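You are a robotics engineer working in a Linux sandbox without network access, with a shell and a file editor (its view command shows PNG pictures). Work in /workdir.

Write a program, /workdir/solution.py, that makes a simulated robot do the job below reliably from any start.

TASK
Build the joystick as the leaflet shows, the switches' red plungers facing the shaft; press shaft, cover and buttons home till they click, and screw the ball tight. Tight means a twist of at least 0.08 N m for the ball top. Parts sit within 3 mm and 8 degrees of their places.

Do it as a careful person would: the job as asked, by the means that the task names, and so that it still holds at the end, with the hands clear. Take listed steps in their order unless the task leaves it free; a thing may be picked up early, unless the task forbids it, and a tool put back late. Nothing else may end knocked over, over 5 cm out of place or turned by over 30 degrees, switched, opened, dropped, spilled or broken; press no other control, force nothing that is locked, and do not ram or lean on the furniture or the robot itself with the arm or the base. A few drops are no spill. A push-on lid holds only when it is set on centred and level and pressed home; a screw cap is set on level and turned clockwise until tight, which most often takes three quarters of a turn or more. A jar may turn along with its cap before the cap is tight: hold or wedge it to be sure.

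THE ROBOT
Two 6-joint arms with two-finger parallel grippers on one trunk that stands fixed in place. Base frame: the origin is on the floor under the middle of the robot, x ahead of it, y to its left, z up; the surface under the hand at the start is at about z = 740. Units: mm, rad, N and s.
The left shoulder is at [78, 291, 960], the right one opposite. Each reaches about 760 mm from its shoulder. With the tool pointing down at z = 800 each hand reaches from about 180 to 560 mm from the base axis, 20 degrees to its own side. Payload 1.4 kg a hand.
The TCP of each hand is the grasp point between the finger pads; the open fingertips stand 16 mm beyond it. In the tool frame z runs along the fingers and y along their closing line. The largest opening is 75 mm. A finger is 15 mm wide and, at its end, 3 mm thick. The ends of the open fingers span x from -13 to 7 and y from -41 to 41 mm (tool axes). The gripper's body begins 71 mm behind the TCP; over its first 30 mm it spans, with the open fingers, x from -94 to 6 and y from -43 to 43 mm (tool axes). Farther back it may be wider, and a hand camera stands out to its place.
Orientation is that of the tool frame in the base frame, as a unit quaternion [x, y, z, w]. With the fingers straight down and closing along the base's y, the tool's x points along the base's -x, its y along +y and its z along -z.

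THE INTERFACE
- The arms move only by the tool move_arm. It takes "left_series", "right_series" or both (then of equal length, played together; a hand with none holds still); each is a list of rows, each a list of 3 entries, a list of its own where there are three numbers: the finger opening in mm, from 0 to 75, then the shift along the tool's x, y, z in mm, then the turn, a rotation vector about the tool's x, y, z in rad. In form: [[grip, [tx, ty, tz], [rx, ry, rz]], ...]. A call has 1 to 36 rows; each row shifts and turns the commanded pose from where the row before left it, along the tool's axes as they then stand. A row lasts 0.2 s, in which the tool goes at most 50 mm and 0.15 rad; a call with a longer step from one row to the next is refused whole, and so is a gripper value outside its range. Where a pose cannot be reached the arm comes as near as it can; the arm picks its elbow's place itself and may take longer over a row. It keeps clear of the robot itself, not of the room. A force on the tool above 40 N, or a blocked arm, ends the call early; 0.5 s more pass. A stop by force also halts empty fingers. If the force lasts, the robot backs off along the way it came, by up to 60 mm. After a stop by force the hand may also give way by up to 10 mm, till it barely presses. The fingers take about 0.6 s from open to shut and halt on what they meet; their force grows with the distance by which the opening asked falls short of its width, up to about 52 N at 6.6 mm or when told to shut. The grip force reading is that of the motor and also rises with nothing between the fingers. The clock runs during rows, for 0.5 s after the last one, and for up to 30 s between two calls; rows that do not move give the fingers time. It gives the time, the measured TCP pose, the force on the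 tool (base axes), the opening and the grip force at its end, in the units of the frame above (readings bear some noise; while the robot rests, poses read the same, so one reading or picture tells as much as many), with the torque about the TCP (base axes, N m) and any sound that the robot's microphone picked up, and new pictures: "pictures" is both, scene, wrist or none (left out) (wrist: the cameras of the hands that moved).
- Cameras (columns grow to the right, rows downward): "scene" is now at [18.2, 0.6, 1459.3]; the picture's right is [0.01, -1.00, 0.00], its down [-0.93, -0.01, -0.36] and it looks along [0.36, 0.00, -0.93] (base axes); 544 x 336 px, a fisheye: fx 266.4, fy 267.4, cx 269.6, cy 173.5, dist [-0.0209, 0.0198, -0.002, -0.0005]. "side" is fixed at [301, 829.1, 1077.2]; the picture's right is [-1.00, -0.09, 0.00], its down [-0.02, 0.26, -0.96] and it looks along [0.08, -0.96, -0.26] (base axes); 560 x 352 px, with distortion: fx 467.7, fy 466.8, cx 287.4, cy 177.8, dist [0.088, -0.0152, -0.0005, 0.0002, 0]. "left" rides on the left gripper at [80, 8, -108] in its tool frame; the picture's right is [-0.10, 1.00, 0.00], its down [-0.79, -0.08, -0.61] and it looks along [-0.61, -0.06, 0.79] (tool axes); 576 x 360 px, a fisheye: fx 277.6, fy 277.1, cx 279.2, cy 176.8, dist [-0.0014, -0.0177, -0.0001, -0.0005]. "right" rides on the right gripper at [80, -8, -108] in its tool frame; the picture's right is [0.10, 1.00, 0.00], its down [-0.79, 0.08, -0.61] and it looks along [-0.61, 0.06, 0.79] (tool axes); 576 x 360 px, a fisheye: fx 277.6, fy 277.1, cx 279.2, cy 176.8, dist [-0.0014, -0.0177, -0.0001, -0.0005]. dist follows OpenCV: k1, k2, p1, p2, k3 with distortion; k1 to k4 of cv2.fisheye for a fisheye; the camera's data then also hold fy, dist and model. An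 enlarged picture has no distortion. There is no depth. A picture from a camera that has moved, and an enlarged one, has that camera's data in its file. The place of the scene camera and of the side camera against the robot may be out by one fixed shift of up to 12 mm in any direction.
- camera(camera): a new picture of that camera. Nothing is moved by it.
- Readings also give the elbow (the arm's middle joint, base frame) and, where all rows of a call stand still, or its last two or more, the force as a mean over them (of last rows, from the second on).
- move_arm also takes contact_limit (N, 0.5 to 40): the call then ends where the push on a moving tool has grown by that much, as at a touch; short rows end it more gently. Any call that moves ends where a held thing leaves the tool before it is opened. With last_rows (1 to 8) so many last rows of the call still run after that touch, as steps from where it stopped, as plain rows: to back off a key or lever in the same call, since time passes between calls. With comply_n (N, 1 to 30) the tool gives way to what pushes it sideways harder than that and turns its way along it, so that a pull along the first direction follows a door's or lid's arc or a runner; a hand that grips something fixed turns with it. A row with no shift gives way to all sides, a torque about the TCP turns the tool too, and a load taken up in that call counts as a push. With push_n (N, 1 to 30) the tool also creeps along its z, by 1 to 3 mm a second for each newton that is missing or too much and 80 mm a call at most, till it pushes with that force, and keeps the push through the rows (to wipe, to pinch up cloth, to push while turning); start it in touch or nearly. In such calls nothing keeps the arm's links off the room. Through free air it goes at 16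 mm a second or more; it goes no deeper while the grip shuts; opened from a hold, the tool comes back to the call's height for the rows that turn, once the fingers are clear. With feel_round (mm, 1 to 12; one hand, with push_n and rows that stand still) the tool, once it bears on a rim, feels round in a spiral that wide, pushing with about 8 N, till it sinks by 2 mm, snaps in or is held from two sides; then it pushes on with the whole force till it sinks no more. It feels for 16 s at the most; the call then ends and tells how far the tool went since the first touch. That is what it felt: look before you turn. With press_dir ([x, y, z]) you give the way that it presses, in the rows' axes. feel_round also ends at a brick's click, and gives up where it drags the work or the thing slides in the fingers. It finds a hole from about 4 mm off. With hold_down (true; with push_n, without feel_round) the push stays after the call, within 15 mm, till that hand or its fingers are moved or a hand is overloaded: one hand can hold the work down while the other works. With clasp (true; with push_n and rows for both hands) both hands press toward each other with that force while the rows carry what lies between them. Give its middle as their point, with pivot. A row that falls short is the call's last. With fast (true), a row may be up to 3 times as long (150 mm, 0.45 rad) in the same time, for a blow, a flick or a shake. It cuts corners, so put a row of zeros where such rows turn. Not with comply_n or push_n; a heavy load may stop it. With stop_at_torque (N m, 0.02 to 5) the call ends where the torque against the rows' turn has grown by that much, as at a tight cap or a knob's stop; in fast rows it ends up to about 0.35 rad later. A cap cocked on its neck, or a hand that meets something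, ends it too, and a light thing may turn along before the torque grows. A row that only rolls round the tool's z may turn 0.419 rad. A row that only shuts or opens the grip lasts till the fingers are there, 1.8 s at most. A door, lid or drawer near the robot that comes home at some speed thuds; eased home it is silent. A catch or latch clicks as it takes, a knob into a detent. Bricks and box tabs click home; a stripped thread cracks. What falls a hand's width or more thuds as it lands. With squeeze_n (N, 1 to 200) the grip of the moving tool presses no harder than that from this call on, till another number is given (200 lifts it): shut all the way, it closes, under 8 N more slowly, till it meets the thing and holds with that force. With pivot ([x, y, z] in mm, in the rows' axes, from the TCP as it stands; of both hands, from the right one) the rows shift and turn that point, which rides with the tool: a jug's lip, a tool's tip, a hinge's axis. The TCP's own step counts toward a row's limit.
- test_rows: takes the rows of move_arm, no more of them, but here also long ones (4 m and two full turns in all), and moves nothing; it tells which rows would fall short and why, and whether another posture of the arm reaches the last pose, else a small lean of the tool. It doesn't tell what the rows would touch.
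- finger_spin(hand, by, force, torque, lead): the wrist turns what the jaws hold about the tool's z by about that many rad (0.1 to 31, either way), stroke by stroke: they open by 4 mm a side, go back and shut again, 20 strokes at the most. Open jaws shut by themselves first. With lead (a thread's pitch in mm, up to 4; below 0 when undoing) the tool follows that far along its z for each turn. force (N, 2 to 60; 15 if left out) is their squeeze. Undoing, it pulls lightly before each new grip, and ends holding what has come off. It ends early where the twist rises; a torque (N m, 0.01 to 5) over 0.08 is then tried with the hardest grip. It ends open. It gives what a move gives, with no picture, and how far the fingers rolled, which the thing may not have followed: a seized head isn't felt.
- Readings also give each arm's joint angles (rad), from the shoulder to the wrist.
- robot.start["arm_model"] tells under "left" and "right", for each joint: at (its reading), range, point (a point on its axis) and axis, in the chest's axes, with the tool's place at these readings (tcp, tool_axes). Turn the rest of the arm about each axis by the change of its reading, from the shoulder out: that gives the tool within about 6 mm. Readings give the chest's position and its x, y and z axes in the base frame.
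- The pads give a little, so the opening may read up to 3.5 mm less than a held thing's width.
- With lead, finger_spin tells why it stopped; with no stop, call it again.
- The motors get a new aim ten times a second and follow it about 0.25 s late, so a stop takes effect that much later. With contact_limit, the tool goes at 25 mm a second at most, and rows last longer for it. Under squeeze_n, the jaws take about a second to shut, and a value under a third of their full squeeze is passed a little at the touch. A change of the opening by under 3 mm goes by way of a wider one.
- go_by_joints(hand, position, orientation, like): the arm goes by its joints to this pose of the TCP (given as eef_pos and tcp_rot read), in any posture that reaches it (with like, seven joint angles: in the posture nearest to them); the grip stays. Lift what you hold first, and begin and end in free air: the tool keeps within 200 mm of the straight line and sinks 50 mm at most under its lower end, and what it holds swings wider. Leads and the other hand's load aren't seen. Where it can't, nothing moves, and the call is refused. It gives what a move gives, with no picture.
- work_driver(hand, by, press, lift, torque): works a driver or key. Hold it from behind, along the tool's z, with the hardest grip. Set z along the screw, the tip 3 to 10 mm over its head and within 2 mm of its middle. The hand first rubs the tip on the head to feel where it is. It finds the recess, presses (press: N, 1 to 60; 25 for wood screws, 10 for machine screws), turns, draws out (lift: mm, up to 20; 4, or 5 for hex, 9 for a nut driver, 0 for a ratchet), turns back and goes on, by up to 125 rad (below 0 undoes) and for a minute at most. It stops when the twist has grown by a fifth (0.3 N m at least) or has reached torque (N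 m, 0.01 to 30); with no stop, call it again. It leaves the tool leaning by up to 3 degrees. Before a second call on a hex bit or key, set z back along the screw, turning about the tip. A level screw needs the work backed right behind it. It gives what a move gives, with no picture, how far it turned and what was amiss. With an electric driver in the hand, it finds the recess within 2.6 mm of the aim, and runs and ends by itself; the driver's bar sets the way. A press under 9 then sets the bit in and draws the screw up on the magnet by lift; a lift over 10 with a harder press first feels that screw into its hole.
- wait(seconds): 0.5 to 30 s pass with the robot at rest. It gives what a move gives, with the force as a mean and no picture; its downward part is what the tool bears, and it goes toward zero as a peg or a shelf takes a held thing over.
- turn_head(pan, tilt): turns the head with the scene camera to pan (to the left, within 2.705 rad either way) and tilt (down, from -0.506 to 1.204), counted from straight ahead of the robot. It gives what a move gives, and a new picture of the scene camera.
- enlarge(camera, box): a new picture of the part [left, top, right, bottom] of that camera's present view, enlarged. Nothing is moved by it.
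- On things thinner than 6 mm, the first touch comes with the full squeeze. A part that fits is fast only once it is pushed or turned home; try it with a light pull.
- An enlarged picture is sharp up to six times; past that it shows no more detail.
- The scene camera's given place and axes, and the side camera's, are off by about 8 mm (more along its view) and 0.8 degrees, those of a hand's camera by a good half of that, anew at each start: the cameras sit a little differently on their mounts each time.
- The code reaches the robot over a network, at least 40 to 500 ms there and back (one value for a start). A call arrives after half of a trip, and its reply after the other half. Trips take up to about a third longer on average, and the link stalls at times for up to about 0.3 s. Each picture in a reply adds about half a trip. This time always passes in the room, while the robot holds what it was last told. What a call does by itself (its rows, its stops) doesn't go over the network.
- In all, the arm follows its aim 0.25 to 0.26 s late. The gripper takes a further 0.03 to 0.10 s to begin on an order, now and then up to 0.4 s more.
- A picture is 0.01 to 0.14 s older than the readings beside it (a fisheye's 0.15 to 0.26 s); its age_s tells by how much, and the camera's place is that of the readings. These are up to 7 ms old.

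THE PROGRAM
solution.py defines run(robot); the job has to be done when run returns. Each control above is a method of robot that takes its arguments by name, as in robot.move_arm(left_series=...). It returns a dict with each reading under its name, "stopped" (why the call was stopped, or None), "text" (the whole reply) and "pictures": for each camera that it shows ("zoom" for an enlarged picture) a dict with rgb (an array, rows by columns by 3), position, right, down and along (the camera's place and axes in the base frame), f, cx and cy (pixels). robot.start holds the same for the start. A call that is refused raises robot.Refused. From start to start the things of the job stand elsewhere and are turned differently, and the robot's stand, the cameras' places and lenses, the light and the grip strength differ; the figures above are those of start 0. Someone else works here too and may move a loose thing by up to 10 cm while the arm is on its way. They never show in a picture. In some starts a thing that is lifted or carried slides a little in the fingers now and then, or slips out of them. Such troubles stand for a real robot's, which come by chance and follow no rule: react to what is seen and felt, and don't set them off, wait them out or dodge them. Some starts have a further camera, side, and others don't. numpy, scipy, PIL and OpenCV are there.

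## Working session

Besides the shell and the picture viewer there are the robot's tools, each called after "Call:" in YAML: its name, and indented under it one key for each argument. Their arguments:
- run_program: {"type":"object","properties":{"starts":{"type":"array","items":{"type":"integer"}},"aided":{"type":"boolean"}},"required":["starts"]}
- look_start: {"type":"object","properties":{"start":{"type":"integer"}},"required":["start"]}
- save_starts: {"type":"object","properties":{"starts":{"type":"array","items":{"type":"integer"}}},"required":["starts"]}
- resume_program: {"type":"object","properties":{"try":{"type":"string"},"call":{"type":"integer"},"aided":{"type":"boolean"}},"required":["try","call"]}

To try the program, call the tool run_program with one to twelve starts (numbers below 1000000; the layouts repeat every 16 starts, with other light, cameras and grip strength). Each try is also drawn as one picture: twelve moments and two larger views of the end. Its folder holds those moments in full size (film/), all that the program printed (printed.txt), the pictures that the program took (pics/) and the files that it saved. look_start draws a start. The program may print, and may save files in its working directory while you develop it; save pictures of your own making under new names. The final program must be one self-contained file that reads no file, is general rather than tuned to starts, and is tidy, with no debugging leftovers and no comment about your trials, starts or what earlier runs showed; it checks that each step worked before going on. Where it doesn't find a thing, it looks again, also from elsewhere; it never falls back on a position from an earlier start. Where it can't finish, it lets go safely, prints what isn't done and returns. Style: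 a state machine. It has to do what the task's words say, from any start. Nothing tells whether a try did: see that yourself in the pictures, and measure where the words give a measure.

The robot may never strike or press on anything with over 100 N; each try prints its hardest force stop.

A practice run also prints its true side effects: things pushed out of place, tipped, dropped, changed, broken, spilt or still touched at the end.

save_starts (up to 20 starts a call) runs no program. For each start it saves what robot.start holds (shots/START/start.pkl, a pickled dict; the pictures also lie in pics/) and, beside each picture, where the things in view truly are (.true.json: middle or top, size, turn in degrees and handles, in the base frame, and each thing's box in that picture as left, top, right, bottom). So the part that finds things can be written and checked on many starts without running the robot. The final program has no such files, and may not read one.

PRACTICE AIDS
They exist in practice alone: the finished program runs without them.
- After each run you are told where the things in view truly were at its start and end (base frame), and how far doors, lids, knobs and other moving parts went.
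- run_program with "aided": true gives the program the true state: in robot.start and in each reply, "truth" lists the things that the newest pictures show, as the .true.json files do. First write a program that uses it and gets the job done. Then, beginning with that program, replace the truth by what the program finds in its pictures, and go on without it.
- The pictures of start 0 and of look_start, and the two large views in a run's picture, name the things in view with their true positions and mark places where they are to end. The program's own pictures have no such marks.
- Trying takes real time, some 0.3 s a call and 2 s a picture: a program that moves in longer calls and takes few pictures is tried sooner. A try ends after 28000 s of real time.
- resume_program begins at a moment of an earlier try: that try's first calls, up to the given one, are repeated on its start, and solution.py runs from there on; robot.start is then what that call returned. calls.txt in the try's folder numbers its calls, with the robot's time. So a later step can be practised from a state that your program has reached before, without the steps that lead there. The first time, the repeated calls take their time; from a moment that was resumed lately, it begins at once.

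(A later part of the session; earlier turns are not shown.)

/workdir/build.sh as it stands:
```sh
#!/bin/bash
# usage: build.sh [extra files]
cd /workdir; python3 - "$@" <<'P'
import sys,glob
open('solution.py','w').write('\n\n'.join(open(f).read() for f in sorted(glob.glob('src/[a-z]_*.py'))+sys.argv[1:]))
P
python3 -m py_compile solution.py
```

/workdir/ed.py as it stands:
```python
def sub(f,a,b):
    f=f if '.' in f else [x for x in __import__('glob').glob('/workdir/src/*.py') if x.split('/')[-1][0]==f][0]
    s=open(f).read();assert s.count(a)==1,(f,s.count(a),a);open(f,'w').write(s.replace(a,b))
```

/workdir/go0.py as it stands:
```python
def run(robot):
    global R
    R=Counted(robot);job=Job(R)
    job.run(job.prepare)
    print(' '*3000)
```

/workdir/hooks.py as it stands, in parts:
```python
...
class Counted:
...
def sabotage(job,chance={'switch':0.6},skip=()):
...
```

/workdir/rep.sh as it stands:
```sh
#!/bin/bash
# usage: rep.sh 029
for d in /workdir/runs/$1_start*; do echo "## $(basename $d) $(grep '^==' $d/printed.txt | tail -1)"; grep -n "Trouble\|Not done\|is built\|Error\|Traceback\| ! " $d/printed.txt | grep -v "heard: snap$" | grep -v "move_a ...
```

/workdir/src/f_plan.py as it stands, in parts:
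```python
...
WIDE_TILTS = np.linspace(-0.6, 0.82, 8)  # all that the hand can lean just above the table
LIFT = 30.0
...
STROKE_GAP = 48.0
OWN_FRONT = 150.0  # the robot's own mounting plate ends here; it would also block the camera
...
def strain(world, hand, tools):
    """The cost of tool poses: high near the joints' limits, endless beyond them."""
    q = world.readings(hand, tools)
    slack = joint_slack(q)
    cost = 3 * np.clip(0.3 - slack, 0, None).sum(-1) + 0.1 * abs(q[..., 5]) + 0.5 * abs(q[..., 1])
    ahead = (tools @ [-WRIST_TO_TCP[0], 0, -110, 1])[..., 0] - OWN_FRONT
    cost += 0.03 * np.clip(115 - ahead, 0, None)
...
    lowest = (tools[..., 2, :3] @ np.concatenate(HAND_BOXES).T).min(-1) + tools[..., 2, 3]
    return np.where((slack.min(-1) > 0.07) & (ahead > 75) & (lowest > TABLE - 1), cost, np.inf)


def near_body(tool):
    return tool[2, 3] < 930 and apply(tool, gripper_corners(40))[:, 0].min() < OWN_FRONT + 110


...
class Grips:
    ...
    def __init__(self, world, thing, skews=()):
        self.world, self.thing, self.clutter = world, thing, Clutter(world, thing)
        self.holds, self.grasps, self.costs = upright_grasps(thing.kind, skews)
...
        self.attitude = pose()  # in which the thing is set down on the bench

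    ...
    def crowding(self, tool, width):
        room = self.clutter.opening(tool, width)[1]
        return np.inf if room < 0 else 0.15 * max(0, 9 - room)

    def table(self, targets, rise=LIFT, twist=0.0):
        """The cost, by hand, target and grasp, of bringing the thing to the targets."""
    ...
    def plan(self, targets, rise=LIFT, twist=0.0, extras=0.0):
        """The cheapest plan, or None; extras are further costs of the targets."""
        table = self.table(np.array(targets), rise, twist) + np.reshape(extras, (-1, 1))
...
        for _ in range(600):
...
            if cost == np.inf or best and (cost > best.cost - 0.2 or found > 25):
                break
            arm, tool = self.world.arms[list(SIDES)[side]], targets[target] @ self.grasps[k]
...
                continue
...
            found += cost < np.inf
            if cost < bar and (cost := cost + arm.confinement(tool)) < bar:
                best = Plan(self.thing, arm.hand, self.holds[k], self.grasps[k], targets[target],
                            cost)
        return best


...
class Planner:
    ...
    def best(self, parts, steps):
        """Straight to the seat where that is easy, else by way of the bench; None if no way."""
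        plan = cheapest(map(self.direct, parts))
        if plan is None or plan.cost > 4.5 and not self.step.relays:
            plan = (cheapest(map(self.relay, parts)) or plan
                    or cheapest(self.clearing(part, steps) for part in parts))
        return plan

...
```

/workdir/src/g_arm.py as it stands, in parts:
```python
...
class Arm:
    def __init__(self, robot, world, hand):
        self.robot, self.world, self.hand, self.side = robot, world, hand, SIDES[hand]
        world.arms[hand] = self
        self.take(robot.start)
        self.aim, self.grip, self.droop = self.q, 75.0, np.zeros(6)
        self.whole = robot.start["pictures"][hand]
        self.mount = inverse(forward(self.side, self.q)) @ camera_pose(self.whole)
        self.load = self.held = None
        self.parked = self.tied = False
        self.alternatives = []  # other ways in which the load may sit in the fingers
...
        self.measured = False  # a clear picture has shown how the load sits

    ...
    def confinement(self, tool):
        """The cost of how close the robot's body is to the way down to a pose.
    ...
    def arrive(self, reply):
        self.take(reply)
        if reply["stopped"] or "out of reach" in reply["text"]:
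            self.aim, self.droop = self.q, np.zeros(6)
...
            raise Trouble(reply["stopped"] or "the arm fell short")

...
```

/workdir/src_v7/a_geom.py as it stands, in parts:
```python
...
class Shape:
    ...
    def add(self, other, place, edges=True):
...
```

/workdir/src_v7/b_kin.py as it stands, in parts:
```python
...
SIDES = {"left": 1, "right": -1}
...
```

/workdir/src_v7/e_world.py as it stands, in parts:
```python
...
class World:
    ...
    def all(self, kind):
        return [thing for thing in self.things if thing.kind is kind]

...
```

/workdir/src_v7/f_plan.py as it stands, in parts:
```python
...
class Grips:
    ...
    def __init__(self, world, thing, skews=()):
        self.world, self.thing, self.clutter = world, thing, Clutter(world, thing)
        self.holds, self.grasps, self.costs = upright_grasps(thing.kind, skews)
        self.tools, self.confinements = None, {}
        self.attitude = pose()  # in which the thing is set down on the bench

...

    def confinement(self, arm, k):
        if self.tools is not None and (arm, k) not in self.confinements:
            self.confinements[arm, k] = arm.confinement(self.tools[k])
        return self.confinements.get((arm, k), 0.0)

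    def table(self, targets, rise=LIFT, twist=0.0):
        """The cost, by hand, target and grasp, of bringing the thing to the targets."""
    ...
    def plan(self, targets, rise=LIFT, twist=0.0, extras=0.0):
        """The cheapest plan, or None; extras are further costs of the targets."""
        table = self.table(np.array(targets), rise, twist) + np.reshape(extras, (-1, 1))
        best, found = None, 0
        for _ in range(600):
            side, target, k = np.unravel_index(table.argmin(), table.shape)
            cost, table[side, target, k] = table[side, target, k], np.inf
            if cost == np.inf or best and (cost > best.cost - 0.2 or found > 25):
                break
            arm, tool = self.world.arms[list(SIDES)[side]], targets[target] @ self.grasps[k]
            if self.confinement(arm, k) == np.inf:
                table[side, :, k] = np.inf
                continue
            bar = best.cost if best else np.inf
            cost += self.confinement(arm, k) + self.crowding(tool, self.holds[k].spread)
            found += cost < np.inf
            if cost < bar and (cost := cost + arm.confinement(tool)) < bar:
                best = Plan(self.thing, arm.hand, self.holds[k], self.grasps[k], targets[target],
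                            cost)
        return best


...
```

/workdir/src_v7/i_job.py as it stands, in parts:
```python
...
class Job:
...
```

```bash
cd /workdir && python3 - <<'P'
from ed import sub
sub('f','''        self.tools, self.confinements = None, {}
''','''        self.tools = None
''')
sub('f','''    def confinement(self, arm, k):
        if self.tools is not None and (arm, k) not in self.confinements:
            self.confinements[arm, k] = arm.confinement(self.tools[k])
        return self.confinements.get((arm, k), 0.0)

''','')
sub('f','''        best, found = None, 0
        for _ in range(600):
            side, target, k = np.unravel_index(table.argmin(), table.shape)
            cost, table[side, target, k] = table[side, target, k], np.inf
            if cost == np.inf or best and (cost > best.cost - 0.2 or found > 25):
                break
            arm, tool = self.world.arms[list(SIDES)[side]], targets[target] @ self.grasps[k]
            if self.confinement(arm, k) == np.inf:
                table[side, :, k] = np.inf
                continue
            bar = best.cost if best else np.inf
            cost += self.confinement(arm, k) + self.crowding(tool, self.holds[k].spread)
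''','''        best, found, tested = None, 0, set()
        for _ in range(600):
            side, target, k = choice = np.unravel_index(table.argmin(), table.shape)
            cost = table[choice]
            if cost == np.inf or best and (cost > best.cost - 0.2 or found > 25):
                break
            arm, tool = self.world.arms[list(SIDES)[side]], targets[target] @ self.grasps[k]
            if self.tools is not None and (side, k) not in tested:
                tested.add((side, k))
                table[side, :, k] += arm.confinement(self.tools[k])
                continue
            table[choice], bar = np.inf, best.cost if best else np.inf
            cost += self.crowding(tool, self.holds[k].spread)
''')
sub('f','''    cost += 0.03 * np.clip(115 - ahead, 0, None)
''','''    cost += 0.03 * np.clip(115 - ahead, 0, None)
    for snag in world.arms[hand].snags:
        cost += 2.0 * (np.abs(q - snag) < SNAG_SIZE).all(-1)
''')
sub('f','''LIFT = 30.0
''','''LIFT = 30.0
SNAG_SIZE = (0.1, 0.25, 0.25, 0.2, 0.2, 0.3)  # postures this near to one that failed are avoided
''')
sub('g','''        self.measured = False  # a clear''','''        self.snags = []  # postures in which the robot has stopped the arm
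        self.measured = False  # a clear''')
sub('g','''            self.aim, self.droop = self.q, np.zeros(6)
            raise''','''            self.aim, self.droop = self.q, np.zeros(6)
            if near_body(self.tool):
                self.snags.append(self.q)
            raise''')
P
grep -n "Trouble in fetch" -B3 runs/046_start224/printed.txt | cut -c1-330; grep " plan " runs/046_start224/printed.txt
```

```text
118-155 plan switch 4 switch left (0, 2.1, 8) -0.0 8.67 [219.2  18.9 740. ] True 0.3 1.0
119-== fetch call 155 clock 213 real 216
120-   ! 157 move_arm stopped in row 15 (left hand): the arm was blocked (arm near the robot's body); the commanded pose is now the measured one
121:Trouble in fetch: stopped in row 15 (left hand): the arm was blocked (arm near the robot's body); the commanded pose is now the measured one
--
130-== fetch call 182 clock 232 real 235
131-187 see switch 0.82 337 [-0.9  1.1  1.8  0.1  0.4  0.7]
132-   ! 193 move_arm right hand out of reach, approached as far as the arm can: row 3 (row 3: the arm would meet the robot's body; short by 4.0 mm and 0.017 rad)
133:Trouble in fetch: the arm fell short
--
141-223 plan switch 4 switch right (0, 2.1, 8) -0.0 9.24 [218.4  19.  740.3] True -0.3 1.0
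142-== fetch call 223 clock 261 real 265
143-   ! 225 move_arm stopped in row 18 (right hand): the arm was blocked (arm near the robot's body); the commanded pose is now the measured one
144:Trouble in fetch: stopped in row 18 (right hand): the arm was blocked (arm near the robot's body); the commanded pose is now the measured one
 41 plan switch 1 switch right (0, 2.1, 8) -0.0 2.05 [249.2 -55.2 740. ] False 0.0 1.0
 76 plan switch 2 switch right (0, 2.1, 8) -0.0 2.6 [ 227.7 -129.5  740. ] False 0.0 1.0
113 plan switch 3 switch left (0, 2.1, 8) -0.0 2.51 [504.1  86.6 740. ] False 0.0 1.0
155 plan switch 4 switch left (0, 2.1, 8) -0.0 8.67 [219.2  18.9 740. ] True 0.3 1.0
182 plan switch 4 switch right (0, 2.1, 8) -0.0 8.85 [218.9  18.7 739.9] True -0.15 1.0
223 plan switch 4 switch right (0, 2.1, 8) -0.0 9.24 [218.4  19.  740.3] True -0.3 1.0
273 plan switch 4 switch left (-2.9, 0, 8) -0.37 6.35 [216.8  17.  740.2] True 0.0 1.0
308 plan switch 4 switch left (0, 2.1, 8) -0.0 1.75 [280.7 303.4 739.7] False 0.0 1.0
336 plan shaft shaft right (0, 0, 66) -0.0 1.0 [412.8 -86.9 746.6] False 0.0 1.0
361 plan ring ring right (0, 0, 8.5) -0.0 2.33 [476.9 -22.5 740. ] False 0.0 1.0
389 plan cover cover left (0.0, 16.0, 43) -0.0 0.95 [430.4 207.1 740. ] False 0.0 1.0
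433 plan button 1 button left (0, 0, 21.2) -0.0 1.54 [248.8 222.7 739.9] False 0.0 1.0
474 plan button 2 button left (0, 0, 21.2) -0.0 1.92 [232.7  76.2 740. ] False 0.0 1.0
513 plan sleeve sleeve right (0, 0, 22) -0.0 0.9 [334.8 -95.1 740. ] False 0.0 1.0
555 plan ball ball right (0.0, 0.0, 16.0) -0.0 1.04 [ 297.4 -182.8  739.7] False 0.0 1.0
```

```bash
cd /workdir && ./build.sh hooks.py go0.py
```

```text
(no output)
```

Call:
run_program:
  starts: [240,241,256,257,226,227,228,229,230,231,232,233]
  aided: true

```text
start 240: the program ran to its end; ended at 1064 s after 705 calls; force stops 0; side effects: none; picture: runs/048_start240/film.png
truly, at the start (base frame, mm): joystick base middle [356.0, 22.0, 756.0], turned -113.0 degrees; micro switch middle [246.0, -57.0, 745.0], turned 68.0 degrees; micro switch middle [225.0, -131.0, 745.0], turned 61.0 degrees; micro switch middle [498.0, 88.0, 745.0], turned 84.0 degrees; micro switch middle [212.0, 12.0, 745.0], turned -93.0 degrees; actuator ring middle [476.0, -25.0, 746.0], turned -29.0 degrees; dust sleeve middle [334.0, -97.0, 756.0], turned -6.0 degrees; steel shaft middle [411.0, -91.0, 791.0], turned -89.0 degrees; joystick cover middle [430.0, 205.0, 764.0], turned 142.0 degrees; fire button middle [231.0, 74.0, 754.0], turned -118.0 degrees; fire button middle [248.0, 221.0, 754.0], turned -172.0 degrees; ball top middle [296.0, -184.0, 757.0], turned 57.0 degrees; parts holder middle [412.0, -118.0, 748.0], turned -89.0 degrees; address label middle [463.0, 385.0, 815.0], turned -90.0 degrees; label feeder middle [507.0, 385.0, 777.0], turned -90.0 degrees; leaflet middle [657.0, 70.0, 873.0], turned -96.0 degrees
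truly, at the end (base frame, mm): joystick base middle [354.0, 24.0, 756.0], turned -120.0 degrees; micro switch middle [349.0, 29.0, 769.0], turned 60.0 degrees; micro switch middle [354.0, -2.0, 769.0], turned 150.0 degrees; micro switch middle [386.0, 2.0, 769.0], turned -120.0 degrees; micro switch middle [381.0, 34.0, 769.0], turned -30.0 degrees; actuator ring middle [367.0, 16.0, 770.0], turned 151.0 degrees; dust sleeve middle [367.0, 15.0, 817.0], turned 86.0 degrees; steel shaft middle [368.0, 16.0, 797.0], turned -29.0 degrees; joystick cover middle [354.0, 24.0, 777.0], turned -120.0 degrees; fire button middle [326.0, 65.0, 783.0], turned -102.0 degrees; fire button middle [305.0, 26.0, 783.0], turned 174.0 degrees; ball top middle [368.0, 16.0, 851.0], turned 13.0 degrees; brown mailer right inner wall middle [324.0, 506.0, 741.0], turned to 0.0 degrees (shut 90.0, open 0.0); brown mailer right wall top middle [324.0, 535.0, 741.0], turned to 0.0 degrees (shut 90.0, open 0.0); brown mailer right front ear middle [247.0, 573.0, 741.0], turned to -0.0 degrees (shut 90.0, open 0.0); brown mailer right outer wall middle [324.0, 565.0, 741.0], turned to -0.0 degrees (shut 90.0, open 0.0)
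truly, parts that move: brown mailer right inner wall turns from 90 (shut) to 0 (open) degrees: 0 at the start, 0 to 0 on the way, 0 at the end; brown mailer right wall top turns from 90 (shut) to 0 (open) degrees: 0 at the start, 0 to 0 on the way, 0 at the end; brown mailer right front ear turns from 90 (shut) to 0 (open) degrees: -0 at the start, -0 to -0 on the way, -0 at the end; brown mailer right outer wall turns from 90 (shut) to 0 (open) degrees: -0 at the start, -0 to -0 on the way, -0 at the end

start 241: the program ran to its end; ended at 1067 s after 750 calls; force stops 0; side effects: none; picture: runs/048_start241/film.png
truly, at the start (base frame, mm): joystick base middle [365.0, 106.0, 756.0], turned 95.0 degrees; micro switch middle [481.0, 120.0, 745.0], turned -99.0 degrees; micro switch middle [277.0, -183.0, 745.0], turned 161.0 degrees; micro switch middle [224.0, 42.0, 745.0], turned 11.0 degrees; micro switch middle [421.0, -18.0, 745.0], turned -95.0 degrees; actuator ring middle [358.0, -162.0, 746.0], turned -29.0 degrees; dust sleeve middle [475.0, -62.0, 756.0], turned -105.0 degrees; steel shaft middle [367.0, -1.0, 791.0], turned -94.0 degrees; joystick cover middle [499.0, 247.0, 764.0], turned -6.0 degrees; fire button middle [234.0, 172.0, 754.0], turned 147.0 degrees; fire button middle [247.0, 238.0, 754.0], turned -52.0 degrees; ball top middle [292.0, 5.0, 757.0], turned 34.0 degrees; parts holder middle [365.0, -28.0, 748.0], turned -94.0 degrees; address label middle [463.0, 435.0, 815.0], turned -90.0 degrees; label feeder middle [507.0, 435.0, 777.0], turned -90.0 degrees; leaflet middle [710.0, 114.0, 873.0], turned -99.0 degrees
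truly, at the end (base frame, mm): joystick base middle [366.0, 108.0, 756.0], turned 87.0 degrees; micro switch middle [372.0, 105.0, 769.0], turned -93.0 degrees; micro switch middle [327.0, 113.0, 769.0], turned 87.0 degrees; micro switch middle [346.0, 86.0, 769.0], turned 177.0 degrees; micro switch middle [354.0, 132.0, 769.0], turned -3.0 degrees; actuator ring middle [350.0, 109.0, 770.0], turned 88.0 degrees; dust sleeve middle [350.0, 109.0, 817.0], turned -93.0 degrees; steel shaft middle [350.0, 109.0, 797.0], turned 177.0 degrees; joystick cover middle [366.0, 108.0, 777.0], turned 87.0 degrees; fire button middle [409.0, 84.0, 783.0], turned 54.0 degrees; fire button middle [411.0, 128.0, 783.0], turned -41.0 degrees; ball top middle [350.0, 109.0, 851.0], turned 60.0 degrees; brown mailer right inner wall middle [324.0, 556.0, 741.0], turned to 0.0 degrees (shut 90.0, open 0.0); address label middle [463.0, 435.0, 815.0], turned -90.0 degrees; brown mailer right wall top middle [324.0, 585.0, 741.0], turned to 0.0 degrees (shut 90.0, open 0.0); brown mailer right front ear middle [247.0, 623.0, 741.0], turned to -0.0 degrees (shut 90.0, open 0.0)
truly, parts that move: brown mailer right inner wall turns from 90 (shut) to 0 (open) degrees: 0 at the start, 0 to 0 on the way, 0 at the end; brown mailer right wall top turns from 90 (shut) to 0 (open) degrees: 0 at the start, 0 to 0 on the way, 0 at the end; brown mailer right front ear turns from 90 (shut) to 0 (open) degrees: -0 at the start, -0 to -0 on the way, -0 at the end

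start 256: the program ran to its end; ended at 1206 s after 722 calls; force stops 0; side effects: none; picture: runs/048_start256/film.png
truly, at the start (base frame, mm): joystick base middle [356.0, 22.0, 756.0], turned -113.0 degrees; micro switch middle [246.0, -57.0, 745.0], turned 68.0 degrees; micro switch middle [225.0, -131.0, 745.0], turned 61.0 degrees; micro switch middle [499.0, 88.0, 745.0], turned 84.0 degrees; micro switch middle [212.0, 12.0, 745.0], turned -93.0 degrees; actuator ring middle [476.0, -26.0, 746.0], turned -29.0 degrees; dust sleeve middle [334.0, -97.0, 756.0], turned -6.0 degrees; steel shaft middle [411.0, -92.0, 791.0], turned -89.0 degrees; joystick cover middle [430.0, 205.0, 764.0], turned 142.0 degrees; fire button middle [231.0, 74.0, 754.0], turned -118.0 degrees; fire button middle [248.0, 221.0, 754.0], turned -172.0 degrees; ball top middle [296.0, -184.0, 757.0], turned 57.0 degrees; parts holder middle [412.0, -119.0, 748.0], turned -89.0 degrees; address label middle [463.0, 385.0, 815.0], turned -90.0 degrees; leaflet middle [657.0, 70.0, 873.0], turned -96.0 degrees; label feeder middle [507.0, 385.0, 777.0], turned -90.0 degrees
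truly, at the end (base frame, mm): joystick base middle [355.0, 23.0, 756.0], turned -119.0 degrees; micro switch middle [350.0, 29.0, 769.0], turned 61.0 degrees; micro switch middle [387.0, 2.0, 769.0], turned -118.0 degrees; micro switch middle [356.0, -3.0, 769.0], turned 152.0 degrees; micro switch middle [382.0, 34.0, 769.0], turned -29.0 degrees; actuator ring middle [369.0, 15.0, 770.0], turned 152.0 degrees; dust sleeve middle [369.0, 16.0, 817.0], turned 86.0 degrees; steel shaft middle [369.0, 16.0, 797.0], turned -28.0 degrees; joystick cover middle [355.0, 24.0, 777.0], turned -119.0 degrees; fire button middle [327.0, 64.0, 783.0], turned -102.0 degrees; fire button middle [306.0, 26.0, 783.0], turned 175.0 degrees; ball top middle [369.0, 16.0, 851.0], turned 14.0 degrees; brown mailer right inner wall middle [324.0, 506.0, 741.0], turned to 0.0 degrees (shut 90.0, open 0.0); brown mailer right wall top middle [324.0, 535.0, 741.0], turned to 0.0 degrees (shut 90.0, open 0.0); brown mailer right front ear middle [247.0, 573.0, 741.0], turned to -0.0 degrees (shut 90.0, open 0.0); brown mailer right outer wall middle [324.0, 565.0, 741.0], turned to -0.0 degrees (shut 90.0, open 0.0)
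truly, parts that move: brown mailer right inner wall turns from 90 (shut) to 0 (open) degrees: 0 at the start, 0 to 0 on the way, 0 at the end; brown mailer right wall top turns from 90 (shut) to 0 (open) degrees: 0 at the start, 0 to 0 on the way, 0 at the end; brown mailer right front ear turns from 90 (shut) to 0 (open) degrees: -0 at the start, -0 to -0 on the way, -0 at the end; brown mailer right outer wall turns from 90 (shut) to 0 (open) degrees: -0 at the start, -0 to -0 on the way, -0 at the end

start 257: the program ran to its end; ended at 1248 s after 745 calls; force stops 0; side effects: none; picture: runs/048_start257/film.png
truly, at the start (base frame, mm): joystick base middle [365.0, 106.0, 756.0], turned 95.0 degrees; micro switch middle [481.0, 120.0, 745.0], turned -99.0 degrees; micro switch middle [277.0, -183.0, 745.0], turned 161.0 degrees; micro switch middle [224.0, 42.0, 745.0], turned 11.0 degrees; micro switch middle [421.0, -18.0, 745.0], turned -95.0 degrees; actuator ring middle [358.0, -162.0, 746.0], turned -29.0 degrees; dust sleeve middle [475.0, -62.0, 756.0], turned -105.0 degrees; steel shaft middle [367.0, -1.0, 791.0], turned -94.0 degrees; joystick cover middle [499.0, 247.0, 764.0], turned -6.0 degrees; fire button middle [234.0, 172.0, 754.0], turned 147.0 degrees; fire button middle [247.0, 238.0, 754.0], turned -52.0 degrees; ball top middle [292.0, 5.0, 757.0], turned 34.0 degrees; parts holder middle [365.0, -28.0, 748.0], turned -94.0 degrees; address label middle [463.0, 435.0, 815.0], turned -90.0 degrees; label feeder middle [507.0, 435.0, 777.0], turned -90.0 degrees; brown mailer right inner wall middle [324.0, 556.0, 741.0], turned to 0.0 degrees (shut 90.0, open 0.0)
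truly, at the end (base frame, mm): joystick base middle [364.0, 110.0, 756.0], turned 92.0 degrees; micro switch middle [371.0, 107.0, 769.0], turned -88.0 degrees; micro switch middle [325.0, 111.0, 769.0], turned 92.0 degrees; micro switch middle [346.0, 86.0, 769.0], turned -178.0 degrees; micro switch middle [350.0, 132.0, 769.0], turned 2.0 degrees; actuator ring middle [348.0, 109.0, 770.0], turned 92.0 degrees; dust sleeve middle [348.0, 109.0, 817.0], turned -90.0 degrees; steel shaft middle [348.0, 109.0, 797.0], turned 3.0 degrees; joystick cover middle [364.0, 110.0, 777.0], turned 93.0 degrees; fire button middle [409.0, 90.0, 783.0], turned 60.0 degrees; fire button middle [407.0, 134.0, 783.0], turned -36.0 degrees; ball top middle [348.0, 109.0, 851.0], turned 66.0 degrees; brown mailer right inner wall middle [324.0, 556.0, 741.0], turned to 0.0 degrees (shut 90.0, open 0.0); address label middle [463.0, 435.0, 815.0], turned -90.0 degrees; brown mailer right wall top middle [324.0, 585.0, 741.0], turned to 0.0 degrees (shut 90.0, open 0.0); brown mailer right front ear middle [247.0, 623.0, 741.0], turned to -0.0 degrees (shut 90.0, open 0.0)
truly, parts that move: brown mailer right inner wall turns from 90 (shut) to 0 (open) degrees: 0 at the start, 0 to 0 on the way, 0 at the end; brown mailer right wall top turns from 90 (shut) to 0 (open) degrees: 0 at the start, 0 to 0 on the way, 0 at the end; brown mailer right front ear turns from 90 (shut) to 0 (open) degrees: -0 at the start, -0 to -0 on the way, -0 at the end

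start 226: the program ran to its end; ended at 1120 s after 697 calls; force stops 0; side effects: none; picture: runs/048_start226/film.png
truly, at the start (base frame, mm): joystick base middle [479.0, -220.0, 756.0], turned 90.0 degrees; micro switch middle [362.0, -40.0, 745.0], turned -104.0 degrees; micro switch middle [223.0, -58.0, 745.0], turned -155.0 degrees; micro switch middle [351.0, 86.0, 745.0], turned 84.0 degrees; micro switch middle [330.0, 202.0, 745.0], turned 92.0 degrees; actuator ring middle [310.0, -114.0, 746.0], turned 132.0 degrees; dust sleeve middle [290.0, -39.0, 756.0], turned 152.0 degrees; steel shaft middle [436.0, -68.0, 791.0], turned -104.0 degrees; joystick cover middle [461.0, 220.0, 764.0], turned -107.0 degrees; fire button middle [547.0, 27.0, 754.0], turned 169.0 degrees; fire button middle [397.0, 69.0, 754.0], turned -102.0 degrees; ball top middle [459.0, 95.0, 757.0], turned -162.0 degrees; parts holder middle [430.0, -94.0, 748.0], turned -104.0 degrees; address label middle [463.0, 435.0, 815.0], turned -90.0 degrees; leaflet middle [702.0, 105.0, 873.0], turned -83.0 degrees; label feeder middle [507.0, 435.0, 777.0], turned -90.0 degrees
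truly, at the end (base frame, mm): joystick base middle [473.0, -222.0, 756.0], turned 82.0 degrees; micro switch middle [479.0, -226.0, 769.0], turned -98.0 degrees; micro switch middle [451.0, -243.0, 769.0], turned 172.0 degrees; micro switch middle [463.0, -198.0, 769.0], turned -8.0 degrees; micro switch middle [435.0, -214.0, 769.0], turned 82.0 degrees; actuator ring middle [457.0, -220.0, 770.0], turned 94.0 degrees; dust sleeve middle [457.0, -220.0, 817.0], turned 113.0 degrees; steel shaft middle [457.0, -220.0, 797.0], turned -97.0 degrees; joystick cover middle [473.0, -222.0, 777.0], turned 82.0 degrees; fire button middle [514.0, -250.0, 783.0], turned 147.0 degrees; fire button middle [520.0, -206.0, 783.0], turned -168.0 degrees; ball top middle [457.0, -220.0, 851.0], turned 115.0 degrees; brown mailer right inner wall middle [324.0, 556.0, 741.0], turned to 0.0 degrees (shut 90.0, open 0.0); address label middle [463.0, 435.0, 815.0], turned -90.0 degrees; brown mailer right wall top middle [324.0, 585.0, 741.0], turned to 0.0 degrees (shut 90.0, open 0.0); brown mailer right front ear middle [247.0, 623.0, 741.0], turned to -0.0 degrees (shut 90.0, open 0.0)
truly, parts that move: brown mailer right inner wall turns from 90 (shut) to 0 (open) degrees: 0 at the start, 0 to 0 on the way, 0 at the end; brown mailer right wall top turns from 90 (shut) to 0 (open) degrees: 0 at the start, 0 to 0 on the way, 0 at the end; brown mailer right front ear turns from 90 (shut) to 0 (open) degrees: -0 at the start, -0 to -0 on the way, -0 at the end

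start 227: the program ran to its end; ended at 1216 s after 698 calls; force stops 0; side effects: none; picture: runs/048_start227/film.png
truly, at the start (base frame, mm): joystick base middle [459.0, 32.0, 756.0], turned -81.0 degrees; micro switch middle [375.0, -60.0, 745.0], turned 85.0 degrees; micro switch middle [618.0, -111.0, 745.0], turned -78.0 degrees; micro switch middle [454.0, -98.0, 745.0], turned -8.0 degrees; micro switch middle [650.0, 65.0, 745.0], turned 89.0 degrees; actuator ring middle [341.0, 228.0, 746.0], turned 111.0 degrees; dust sleeve middle [357.0, -165.0, 756.0], turned -116.0 degrees; steel shaft middle [524.0, -140.0, 791.0], turned -57.0 degrees; joystick cover middle [454.0, 223.0, 764.0], turned 12.0 degrees; fire button middle [311.0, -103.0, 754.0], turned 35.0 degrees; fire button middle [306.0, 86.0, 754.0], turned 74.0 degrees; ball top middle [601.0, -3.0, 757.0], turned -149.0 degrees; parts holder middle [539.0, -162.0, 748.0], turned -57.0 degrees
truly, at the end (base frame, mm): joystick base middle [460.0, 39.0, 756.0], turned -91.0 degrees; micro switch middle [454.0, 42.0, 769.0], turned 89.0 degrees; micro switch middle [479.0, 61.0, 769.0], turned -1.0 degrees; micro switch middle [473.0, 16.0, 769.0], turned 179.0 degrees; micro switch middle [499.0, 36.0, 769.0], turned -91.0 degrees; actuator ring middle [476.0, 39.0, 770.0], turned -174.0 degrees; dust sleeve middle [476.0, 39.0, 817.0], turned -116.0 degrees; steel shaft middle [476.0, 39.0, 797.0], turned -90.0 degrees; joystick cover middle [460.0, 39.0, 777.0], turned -91.0 degrees; fire button middle [417.0, 62.0, 783.0], turned -86.0 degrees; fire button middle [416.0, 18.0, 783.0], turned -31.0 degrees; ball top middle [476.0, 39.0, 851.0], turned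 -121.0 degrees; brown mailer right front ear middle [347.0, 573.0, 741.0], turned to -0.0 degrees (shut 90.0, open 0.0); brown mailer right inner wall middle [424.0, 506.0, 741.0], turned to 0.0 degrees (shut 90.0, open 0.0); brown mailer right wall top middle [424.0, 535.0, 741.0], turned to 0.0 degrees (shut 90.0, open 0.0); brown mailer right outer wall middle [424.0, 565.0, 741.0], turned to -0.0 degrees (shut 90.0, open 0.0)
truly, parts that move: brown mailer right front ear turns from 90 (shut) to 0 (open) degrees: -0 at the start, -0 to -0 on the way, -0 at the end; brown mailer right inner wall turns from 90 (shut) to 0 (open) degrees: 0 at the start, 0 to 0 on the way, 0 at the end; brown mailer right wall top turns from 90 (shut) to 0 (open) degrees: 0 at the start, 0 to 0 on the way, 0 at the end; brown mailer right outer wall turns from 90 (shut) to 0 (open) degrees: -0 at the start, -0 to -0 on the way, -0 at the end

start 228: the program ran to its end; ended at 1031 s after 646 calls; force stops 0; side effects: none; picture: runs/048_start228/film.png
truly, at the start (base frame, mm): joystick base middle [486.0, -50.0, 756.0], turned 88.0 degrees; micro switch middle [383.0, -155.0, 745.0], turned 88.0 degrees; micro switch middle [283.0, -279.0, 745.0], turned 158.0 degrees; micro switch middle [546.0, 59.0, 745.0], turned 8.0 degrees; micro switch middle [301.0, -136.0, 745.0], turned 167.0 degrees; actuator ring middle [348.0, 2.0, 746.0], turned -52.0 degrees; dust sleeve middle [428.0, -226.0, 756.0], turned 88.0 degrees; steel shaft middle [505.0, -171.0, 791.0], turned -102.0 degrees; joystick cover middle [452.0, 144.0, 764.0], turned -87.0 degrees; fire button middle [367.0, -60.0, 754.0], turned -123.0 degrees; fire button middle [353.0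, 191.0, 754.0], turned -94.0 degrees; ball top middle [291.0, 90.0, 757.0], turned 48.0 degrees; parts holder middle [499.0, -198.0, 748.0], turned -102.0 degrees; address label middle [513.0, 335.0, 815.0], turned -90.0 degrees; label feeder middle [557.0, 335.0, 777.0], turned -90.0 degrees
truly, at the end (base frame, mm): joystick base middle [482.0, -48.0, 756.0], turned 87.0 degrees; micro switch middle [470.0, -24.0, 769.0], turned -3.0 degrees; micro switch middle [444.0, -43.0, 769.0], turned 87.0 degrees; micro switch middle [462.0, -69.0, 769.0], turned 176.0 degrees; micro switch middle [489.0, -51.0, 769.0], turned -93.0 degrees; actuator ring middle [466.0, -47.0, 770.0], turned 35.0 degrees; dust sleeve middle [466.0, -47.0, 817.0], turned -153.0 degrees; steel shaft middle [466.0, -47.0, 797.0], turned -94.0 degrees; joystick cover middle [482.0, -48.0, 777.0], turned 87.0 degrees; fire button middle [527.0, -29.0, 783.0], turned -141.0 degrees; fire button middle [524.0, -73.0, 783.0], turned -143.0 degrees; ball top middle [466.0, -47.0, 851.0], turned 45.0 degrees; brown mailer right front ear middle [297.0, 523.0, 741.0], turned to -0.0 degrees (shut 90.0, open 0.0); brown mailer right inner wall middle [374.0, 456.0, 741.0], turned to 0.0 degrees (shut 90.0, open 0.0); brown mailer right wall top middle [374.0, 485.0, 741.0], turned to 0.0 degrees (shut 90.0, open 0.0); brown mailer right outer wall middle [374.0, 515.0, 741.0], turned to -0.0 degrees (shut 90.0, open 0.0)
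truly, parts that move: brown mailer right front ear turns from 90 (shut) to 0 (open) degrees: -0 at the start, -0 to -0 on the way, -0 at the end; brown mailer right inner wall turns from 90 (shut) to 0 (open) degrees: 0 at the start, 0 to 0 on the way, 0 at the end; brown mailer right wall top turns from 90 (shut) to 0 (open) degrees: 0 at the start, 0 to 0 on the way, 0 at the end; brown mailer right outer wall turns from 90 (shut) to 0 (open) degrees: -0 at the start, -0 to -0 on the way, -0 at the end

start 229: the program ran to its end; ended at 1270 s after 689 calls; force stops 0; side effects: none; picture: runs/048_start229/film.png
truly, at the start (base frame, mm): joystick base middle [354.0, -82.0, 756.0], turned -90.0 degrees; micro switch middle [242.0, -109.0, 745.0], turned -54.0 degrees; micro switch middle [488.0, -127.0, 745.0], turned -92.0 degrees; micro switch middle [479.0, -50.0, 745.0], turned 124.0 degrees; micro switch middle [245.0, -307.0, 745.0], turned -126.0 degrees; actuator ring middle [238.0, -224.0, 746.0], turned 55.0 degrees; dust sleeve middle [321.0, -314.0, 756.0], turned 18.0 degrees; steel shaft middle [432.0, -186.0, 791.0], turned -87.0 degrees; joystick cover middle [434.0, 70.0, 764.0], turned -123.0 degrees; fire button middle [301.0, 63.0, 754.0], turned -62.0 degrees; fire button middle [245.0, 46.0, 754.0], turned -40.0 degrees; ball top middle [366.0, -212.0, 757.0], turned -29.0 degrees; parts holder middle [434.0, -213.0, 748.0], turned -87.0 degrees; address label middle [463.0, 285.0, 815.0], turned -90.0 degrees; label feeder middle [507.0, 285.0, 777.0], turned -90.0 degrees; brown mailer right inner wall middle [324.0, 406.0, 741.0], turned to 0.0 degrees (shut 90.0, open 0.0)
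truly, at the end (base frame, mm): joystick base middle [355.0, -80.0, 756.0], turned -92.0 degrees; micro switch middle [348.0, -77.0, 769.0], turned 88.0 degrees; micro switch middle [374.0, -58.0, 769.0], turned -3.0 degrees; micro switch middle [394.0, -85.0, 769.0], turned -92.0 degrees; micro switch middle [367.0, -104.0, 769.0], turned 178.0 degrees; actuator ring middle [371.0, -81.0, 770.0], turned 38.0 degrees; dust sleeve middle [371.0, -81.0, 817.0], turned 46.0 degrees; steel shaft middle [371.0, -81.0, 797.0], turned -92.0 degrees; joystick cover middle [355.0, -80.0, 777.0], turned -92.0 degrees; fire button middle [312.0, -57.0, 783.0], turned -139.0 degrees; fire button middle [310.0, -101.0, 783.0], turned -71.0 degrees; ball top middle [371.0, -81.0, 851.0], turned 14.0 degrees; brown mailer right front ear middle [247.0, 473.0, 741.0], turned to -0.0 degrees (shut 90.0, open 0.0); brown mailer right wall top middle [324.0, 435.0, 741.0], turned to 0.0 degrees (shut 90.0, open 0.0); brown mailer right inner wall middle [324.0, 406.0, 741.0], turned to 0.0 degrees (shut 90.0, open 0.0); brown mailer right outer wall middle [324.0, 465.0, 741.0], turned to -0.0 degrees (shut 90.0, open 0.0)
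truly, parts that move: brown mailer right inner wall turns from 90 (shut) to 0 (open) degrees: 0 at the start, 0 to 0 on the way, 0 at the end; brown mailer right front ear turns from 90 (shut) to 0 (open) degrees: -0 at the start, -0 to -0 on the way, -0 at the end; brown mailer right wall top turns from 90 (shut) to 0 (open) degrees: 0 at the start, 0 to 0 on the way, 0 at the end; brown mailer right outer wall turns from 90 (shut) to 0 (open) degrees: -0 at the start, -0 to -0 on the way, -0 at the end

start 230: the program ran to its end; ended at 1057 s after 604 calls; force stops 0; side effects: none; picture: runs/048_start230/film.png
truly, at the start (base frame, mm): joystick base middle [431.0, -20.0, 756.0], turned -90.0 degrees; micro switch middle [289.0, -136.0, 745.0], turned 0.0 degrees; micro switch middle [447.0, -104.0, 745.0], turned -115.0 degrees; micro switch middle [278.0, -26.0, 745.0], turned 73.0 degrees; micro switch middle [323.0, -247.0, 745.0], turned 172.0 degrees; actuator ring middle [354.0, -188.0, 746.0], turned -7.0 degrees; dust sleeve middle [567.0, -278.0, 756.0], turned 57.0 degrees; steel shaft middle [554.0, -156.0, 791.0], turned -77.0 degrees; joystick cover middle [517.0, 131.0, 764.0], turned -1.0 degrees; fire button middle [370.0, 105.0, 754.0], turned 106.0 degrees; fire button middle [274.0, 149.0, 754.0], turned 106.0 degrees; ball top middle [565.0, -31.0, 757.0], turned -20.0 degrees; parts holder middle [560.0, -183.0, 748.0], turned -77.0 degrees; address label middle [513.0, 335.0, 815.0], turned -90.0 degrees; label feeder middle [557.0, 335.0, 777.0], turned -90.0 degrees; brown mailer right inner wall middle [374.0, 456.0, 741.0], turned to 0.0 degrees (shut 90.0, open 0.0)
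truly, at the end (base frame, mm): joystick base middle [435.0, -16.0, 756.0], turned -96.0 degrees; micro switch middle [429.0, -12.0, 769.0], turned 84.0 degrees; micro switch middle [473.0, -23.0, 769.0], turned -96.0 degrees; micro switch middle [457.0, 5.0, 769.0], turned -6.0 degrees; micro switch middle [446.0, -39.0, 769.0], turned 174.0 degrees; actuator ring middle [451.0, -18.0, 770.0], turned 106.0 degrees; dust sleeve middle [451.0, -18.0, 817.0], turned 97.0 degrees; steel shaft middle [451.0, -17.0, 797.0], turned 85.0 degrees; joystick cover middle [435.0, -16.0, 777.0], turned -96.0 degrees; fire button middle [394.0, 11.0, 783.0], turned 55.0 degrees; fire button middle [389.0, -33.0, 783.0], turned -5.0 degrees; ball top middle [451.0, -17.0, 851.0], turned 4.0 degrees; brown mailer right front ear middle [297.0, 523.0, 741.0], turned to -0.0 degrees (shut 90.0, open 0.0); brown mailer right inner wall middle [374.0, 456.0, 741.0], turned to 0.0 degrees (shut 90.0, open 0.0); brown mailer right wall top middle [374.0, 485.0, 741.0], turned to 0.0 degrees (shut 90.0, open 0.0); brown mailer right outer wall middle [374.0, 515.0, 741.0], turned to -0.0 degrees (shut 90.0, open 0.0)
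truly, parts that move: brown mailer right inner wall turns from 90 (shut) to 0 (open) degrees: 0 at the start, 0 to 0 on the way, 0 at the end; brown mailer right front ear turns from 90 (shut) to 0 (open) degrees: -0 at the start, -0 to -0 on the way, -0 at the end; brown mailer right wall top turns from 90 (shut) to 0 (open) degrees: 0 at the start, 0 to 0 on the way, 0 at the end; brown mailer right outer wall turns from 90 (shut) to 0 (open) degrees: -0 at the start, -0 to -0 on the way, -0 at the end

start 231: the program ran to its end; ended at 1127 s after 654 calls; force stops 0; side effects: none; picture: runs/048_start231/film.png
truly, at the start (base frame, mm): joystick base middle [454.0, 35.0, 756.0], turned -92.0 degrees; micro switch middle [583.0, -10.0, 745.0], turned -131.0 degrees; micro switch middle [325.0, -8.0, 745.0], turned -25.0 degrees; micro switch middle [467.0, -217.0, 745.0], turned -125.0 degrees; micro switch middle [373.0, -181.0, 745.0], turned 24.0 degrees; actuator ring middle [380.0, 177.0, 746.0], turned -121.0 degrees; dust sleeve middle [342.0, -67.0, 756.0], turned -47.0 degrees; steel shaft middle [548.0, -89.0, 791.0], turned -121.0 degrees; joystick cover middle [502.0, 220.0, 764.0], turned -34.0 degrees; fire button middle [303.0, 126.0, 754.0], turned 140.0 degrees; fire button middle [342.0, 243.0, 754.0], turned -61.0 degrees; ball top middle [629.0, -163.0, 757.0], turned -177.0 degrees; parts holder middle [535.0, -112.0, 748.0], turned -121.0 degrees; address label middle [563.0, 385.0, 815.0], turned -90.0 degrees; label feeder middle [607.0, 385.0, 777.0], turned -90.0 degrees
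truly, at the end (base frame, mm): joystick base middle [458.0, 41.0, 756.0], turned -96.0 degrees; micro switch middle [480.0, 62.0, 769.0], turned -6.0 degrees; micro switch middle [452.0, 45.0, 769.0], turned 84.0 degrees; micro switch middle [468.0, 17.0, 769.0], turned 174.0 degrees; micro switch middle [496.0, 34.0, 769.0], turned -96.0 degrees; actuator ring middle [474.0, 39.0, 770.0], turned 141.0 degrees; dust sleeve middle [474.0, 39.0, 817.0], turned -66.0 degrees; steel shaft middle [474.0, 39.0, 797.0], turned -98.0 degrees; joystick cover middle [458.0, 41.0, 777.0], turned -96.0 degrees; fire button middle [417.0, 67.0, 783.0], turned 137.0 degrees; fire button middle [412.0, 23.0, 783.0], turned -154.0 degrees; ball top middle [474.0, 39.0, 851.0], turned 144.0 degrees; brown mailer right front ear middle [347.0, 573.0, 741.0], turned to -0.0 degrees (shut 90.0, open 0.0); brown mailer right inner wall middle [424.0, 506.0, 741.0], turned to 0.0 degrees (shut 90.0, open 0.0); brown mailer right wall top middle [424.0, 535.0, 741.0], turned to 0.0 degrees (shut 90.0, open 0.0); brown mailer right outer wall middle [424.0, 565.0, 741.0], turned to -0.0 degrees (shut 90.0, open 0.0)
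truly, parts that move: brown mailer right front ear turns from 90 (shut) to 0 (open) degrees: -0 at the start, -0 to -0 on the way, -0 at the end; brown mailer right inner wall turns from 90 (shut) to 0 (open) degrees: 0 at the start, 0 to 0 on the way, 0 at the end; brown mailer right wall top turns from 90 (shut) to 0 (open) degrees: 0 at the start, 0 to 0 on the way, 0 at the end; brown mailer right outer wall turns from 90 (shut) to 0 (open) degrees: -0 at the start, -0 to -0 on the way, -0 at the end

start 232: the program ran to its end; ended at 1196 s after 645 calls; force stops 0; side effects: none; picture: runs/048_start232/film.png
truly, at the start (base frame, mm): joystick base middle [429.0, 2.0, 756.0], turned -85.0 degrees; micro switch middle [326.0, 1.0, 745.0], turned 117.0 degrees; micro switch middle [291.0, -123.0, 745.0], turned -107.0 degrees; micro switch middle [293.0, -184.0, 745.0], turned -25.0 degrees; micro switch middle [562.0, -68.0, 745.0], turned -127.0 degrees; actuator ring middle [579.0, -238.0, 746.0], turned -102.0 degrees; dust sleeve middle [298.0, 79.0, 756.0], turned -128.0 degrees; steel shaft middle [485.0, -167.0, 791.0], turned -74.0 degrees; joystick cover middle [471.0, 155.0, 764.0], turned 19.0 degrees; fire button middle [361.0, -124.0, 754.0], turned -71.0 degrees; fire button middle [336.0, 186.0, 754.0], turned -76.0 degrees; ball top middle [583.0, 20.0, 757.0], turned 131.0 degrees; parts holder middle [492.0, -193.0, 748.0], turned -74.0 degrees; address label middle [513.0, 335.0, 815.0], turned -90.0 degrees; label feeder middle [557.0, 335.0, 777.0], turned -90.0 degrees; brown mailer right inner wall middle [374.0, 456.0, 741.0], turned to 0.0 degrees (shut 90.0, open 0.0)
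truly, at the end (base frame, mm): joystick base middle [436.0, 3.0, 756.0], turned -89.0 degrees; micro switch middle [475.0, 1.0, 769.0], turned -89.0 degrees; micro switch middle [449.0, -19.0, 769.0], turned -179.0 degrees; micro switch middle [429.0, 5.0, 769.0], turned 91.0 degrees; micro switch middle [455.0, 26.0, 769.0], turned 1.0 degrees; actuator ring middle [452.0, 3.0, 770.0], turned -68.0 degrees; dust sleeve middle [452.0, 3.0, 817.0], turned 130.0 degrees; steel shaft middle [452.0, 3.0, 797.0], turned -90.0 degrees; joystick cover middle [436.0, 3.0, 777.0], turned -89.0 degrees; fire button middle [392.0, 24.0, 783.0], turned -159.0 degrees; fire button middle [393.0, -20.0, 783.0], turned -42.0 degrees; ball top middle [452.0, 3.0, 851.0], turned 166.0 degrees; brown mailer right front ear middle [297.0, 523.0, 741.0], turned to -0.0 degrees (shut 90.0, open 0.0); brown mailer right inner wall middle [374.0, 456.0, 741.0], turned to 0.0 degrees (shut 90.0, open 0.0); brown mailer right wall top middle [374.0, 485.0, 741.0], turned to 0.0 degrees (shut 90.0, open 0.0); brown mailer right outer wall middle [374.0, 515.0, 741.0], turned to -0.0 degrees (shut 90.0, open 0.0)
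truly, parts that move: brown mailer right inner wall turns from 90 (shut) to 0 (open) degrees: 0 at the start, 0 to 0 on the way, 0 at the end; brown mailer right front ear turns from 90 (shut) to 0 (open) degrees: -0 at the start, -0 to -0 on the way, -0 at the end; brown mailer right wall top turns from 90 (shut) to 0 (open) degrees: 0 at the start, 0 to 0 on the way, 0 at the end; brown mailer right outer wall turns from 90 (shut) to 0 (open) degrees: -0 at the start, -0 to -0 on the way, -0 at the end

start 233: the program ran to its end; ended at 1016 s after 662 calls; force stops 0; side effects: none; picture: runs/048_start233/film.png
truly, at the start (base frame, mm): joystick base middle [451.0, 96.0, 756.0], turned -90.0 degrees; micro switch middle [307.0, -82.0, 745.0], turned 2.0 degrees; micro switch middle [550.0, 41.0, 745.0], turned -106.0 degrees; micro switch middle [241.0, -130.0, 745.0], turned 62.0 degrees; micro switch middle [272.0, 136.0, 745.0], turned 49.0 degrees; actuator ring middle [503.0, -89.0, 746.0], turned 137.0 degrees; dust sleeve middle [369.0, -13.0, 756.0], turned -8.0 degrees; steel shaft middle [440.0, -10.0, 791.0], turned -89.0 degrees; joystick cover middle [432.0, 249.0, 764.0], turned 117.0 degrees; fire button middle [307.0, 216.0, 754.0], turned -9.0 degrees; fire button middle [344.0, 138.0, 754.0], turned -30.0 degrees; ball top middle [246.0, -31.0, 757.0], turned 107.0 degrees; parts holder middle [441.0, -37.0, 748.0], turned -89.0 degrees; address label middle [463.0, 435.0, 815.0], turned -90.0 degrees; label feeder middle [507.0, 435.0, 777.0], turned -90.0 degrees; leaflet middle [698.0, 71.0, 873.0], turned -85.0 degrees
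truly, at the end (base frame, mm): joystick base middle [454.0, 104.0, 756.0], turned -97.0 degrees; micro switch middle [464.0, 81.0, 769.0], turned 173.0 degrees; micro switch middle [492.0, 97.0, 769.0], turned -97.0 degrees; micro switch middle [476.0, 125.0, 769.0], turned -7.0 degrees; micro switch middle [448.0, 109.0, 769.0], turned 83.0 degrees; actuator ring middle [470.0, 103.0, 770.0], turned 147.0 degrees; dust sleeve middle [470.0, 103.0, 817.0], turned -72.0 degrees; steel shaft middle [470.0, 102.0, 797.0], turned 82.0 degrees; joystick cover middle [454.0, 104.0, 777.0], turned -97.0 degrees; fire button middle [408.0, 88.0, 783.0], turned -30.0 degrees; fire button middle [413.0, 132.0, 783.0], turned -50.0 degrees; ball top middle [470.0, 102.0, 851.0], turned 87.0 degrees; address label middle [463.0, 435.0, 815.0], turned -90.0 degrees; brown mailer right inner wall middle [324.0, 556.0, 741.0], turned to 0.0 degrees (shut 90.0, open 0.0); brown mailer right wall top middle [324.0, 585.0, 741.0], turned to 0.0 degrees (shut 90.0, open 0.0); brown mailer right front ear middle [247.0, 623.0, 741.0], turned to -0.0 degrees (shut 90.0, open 0.0)
truly, parts that move: brown mailer right inner wall turns from 90 (shut) to 0 (open) degrees: 0 at the start, 0 to 0 on the way, 0 at the end; brown mailer right wall top turns from 90 (shut) to 0 (open) degrees: 0 at the start, 0 to 0 on the way, 0 at the end; brown mailer right front ear turns from 90 (shut) to 0 (open) degrees: -0 at the start, -0 to -0 on the way, -0 at the end
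```

```bash
cd /workdir && cp final_v2.py solution.py && ./rep.sh 048
```

```text
## 048_start226 == finish call 694 clock 1114 real 1171
310:Trouble in fetch: the button is not where it was
491:The joystick is built.
## 048_start227 == finish call 695 clock 1208 real 1183
124:Trouble in fetch: the switch is not where it was
448:The joystick is built.
## 048_start228 == finish call 643 clock 1024 real 1060
426:The joystick is built.
## 048_start229 == finish call 686 clock 1262 real 1257
74:Trouble in fetch: the switch is not where it was
451:The joystick is built.
## 048_start230 == finish call 601 clock 1048 real 1041
412:The joystick is built.
## 048_start231 == finish call 651 clock 1119 real 1169
398:Trouble in start_thread: a pose is out of reach
457:The joystick is built.
## 048_start232 == finish call 642 clock 1187 real 1204
371:Trouble in fetch: the ball stands otherwise than was planned for
445:The joystick is built.
## 048_start233 == finish call 659 clock 1010 real 1081
434:The joystick is built.
## 048_start240 == finish call 702 clock 1057 real 1146
454:The joystick is built.
## 048_start241 == finish call 746 clock 1060 real 1079
406:The joystick is built.
## 048_start256 == finish call 719 clock 1197 real 1173
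417:The joystick is built.
## 048_start257 == finish call 741 clock 1240 real 1227
413:The joystick is built.
```

```bash
cd /workdir && cp -r src src_v8 && cat > go1.py <<'P'
def run(robot):
    global R
    R=Counted(robot);job=Job(R);sabotage(job,dict(switch=0.15,shaft=0.3,ring=0.3,cover=0.25,button=0.25,sleeve=0.3,ball=0.35))
    job.run(job.prepare)
    print(' '*3000)
P
./build.sh hooks.py go1.py
```

```text
(no output)
```

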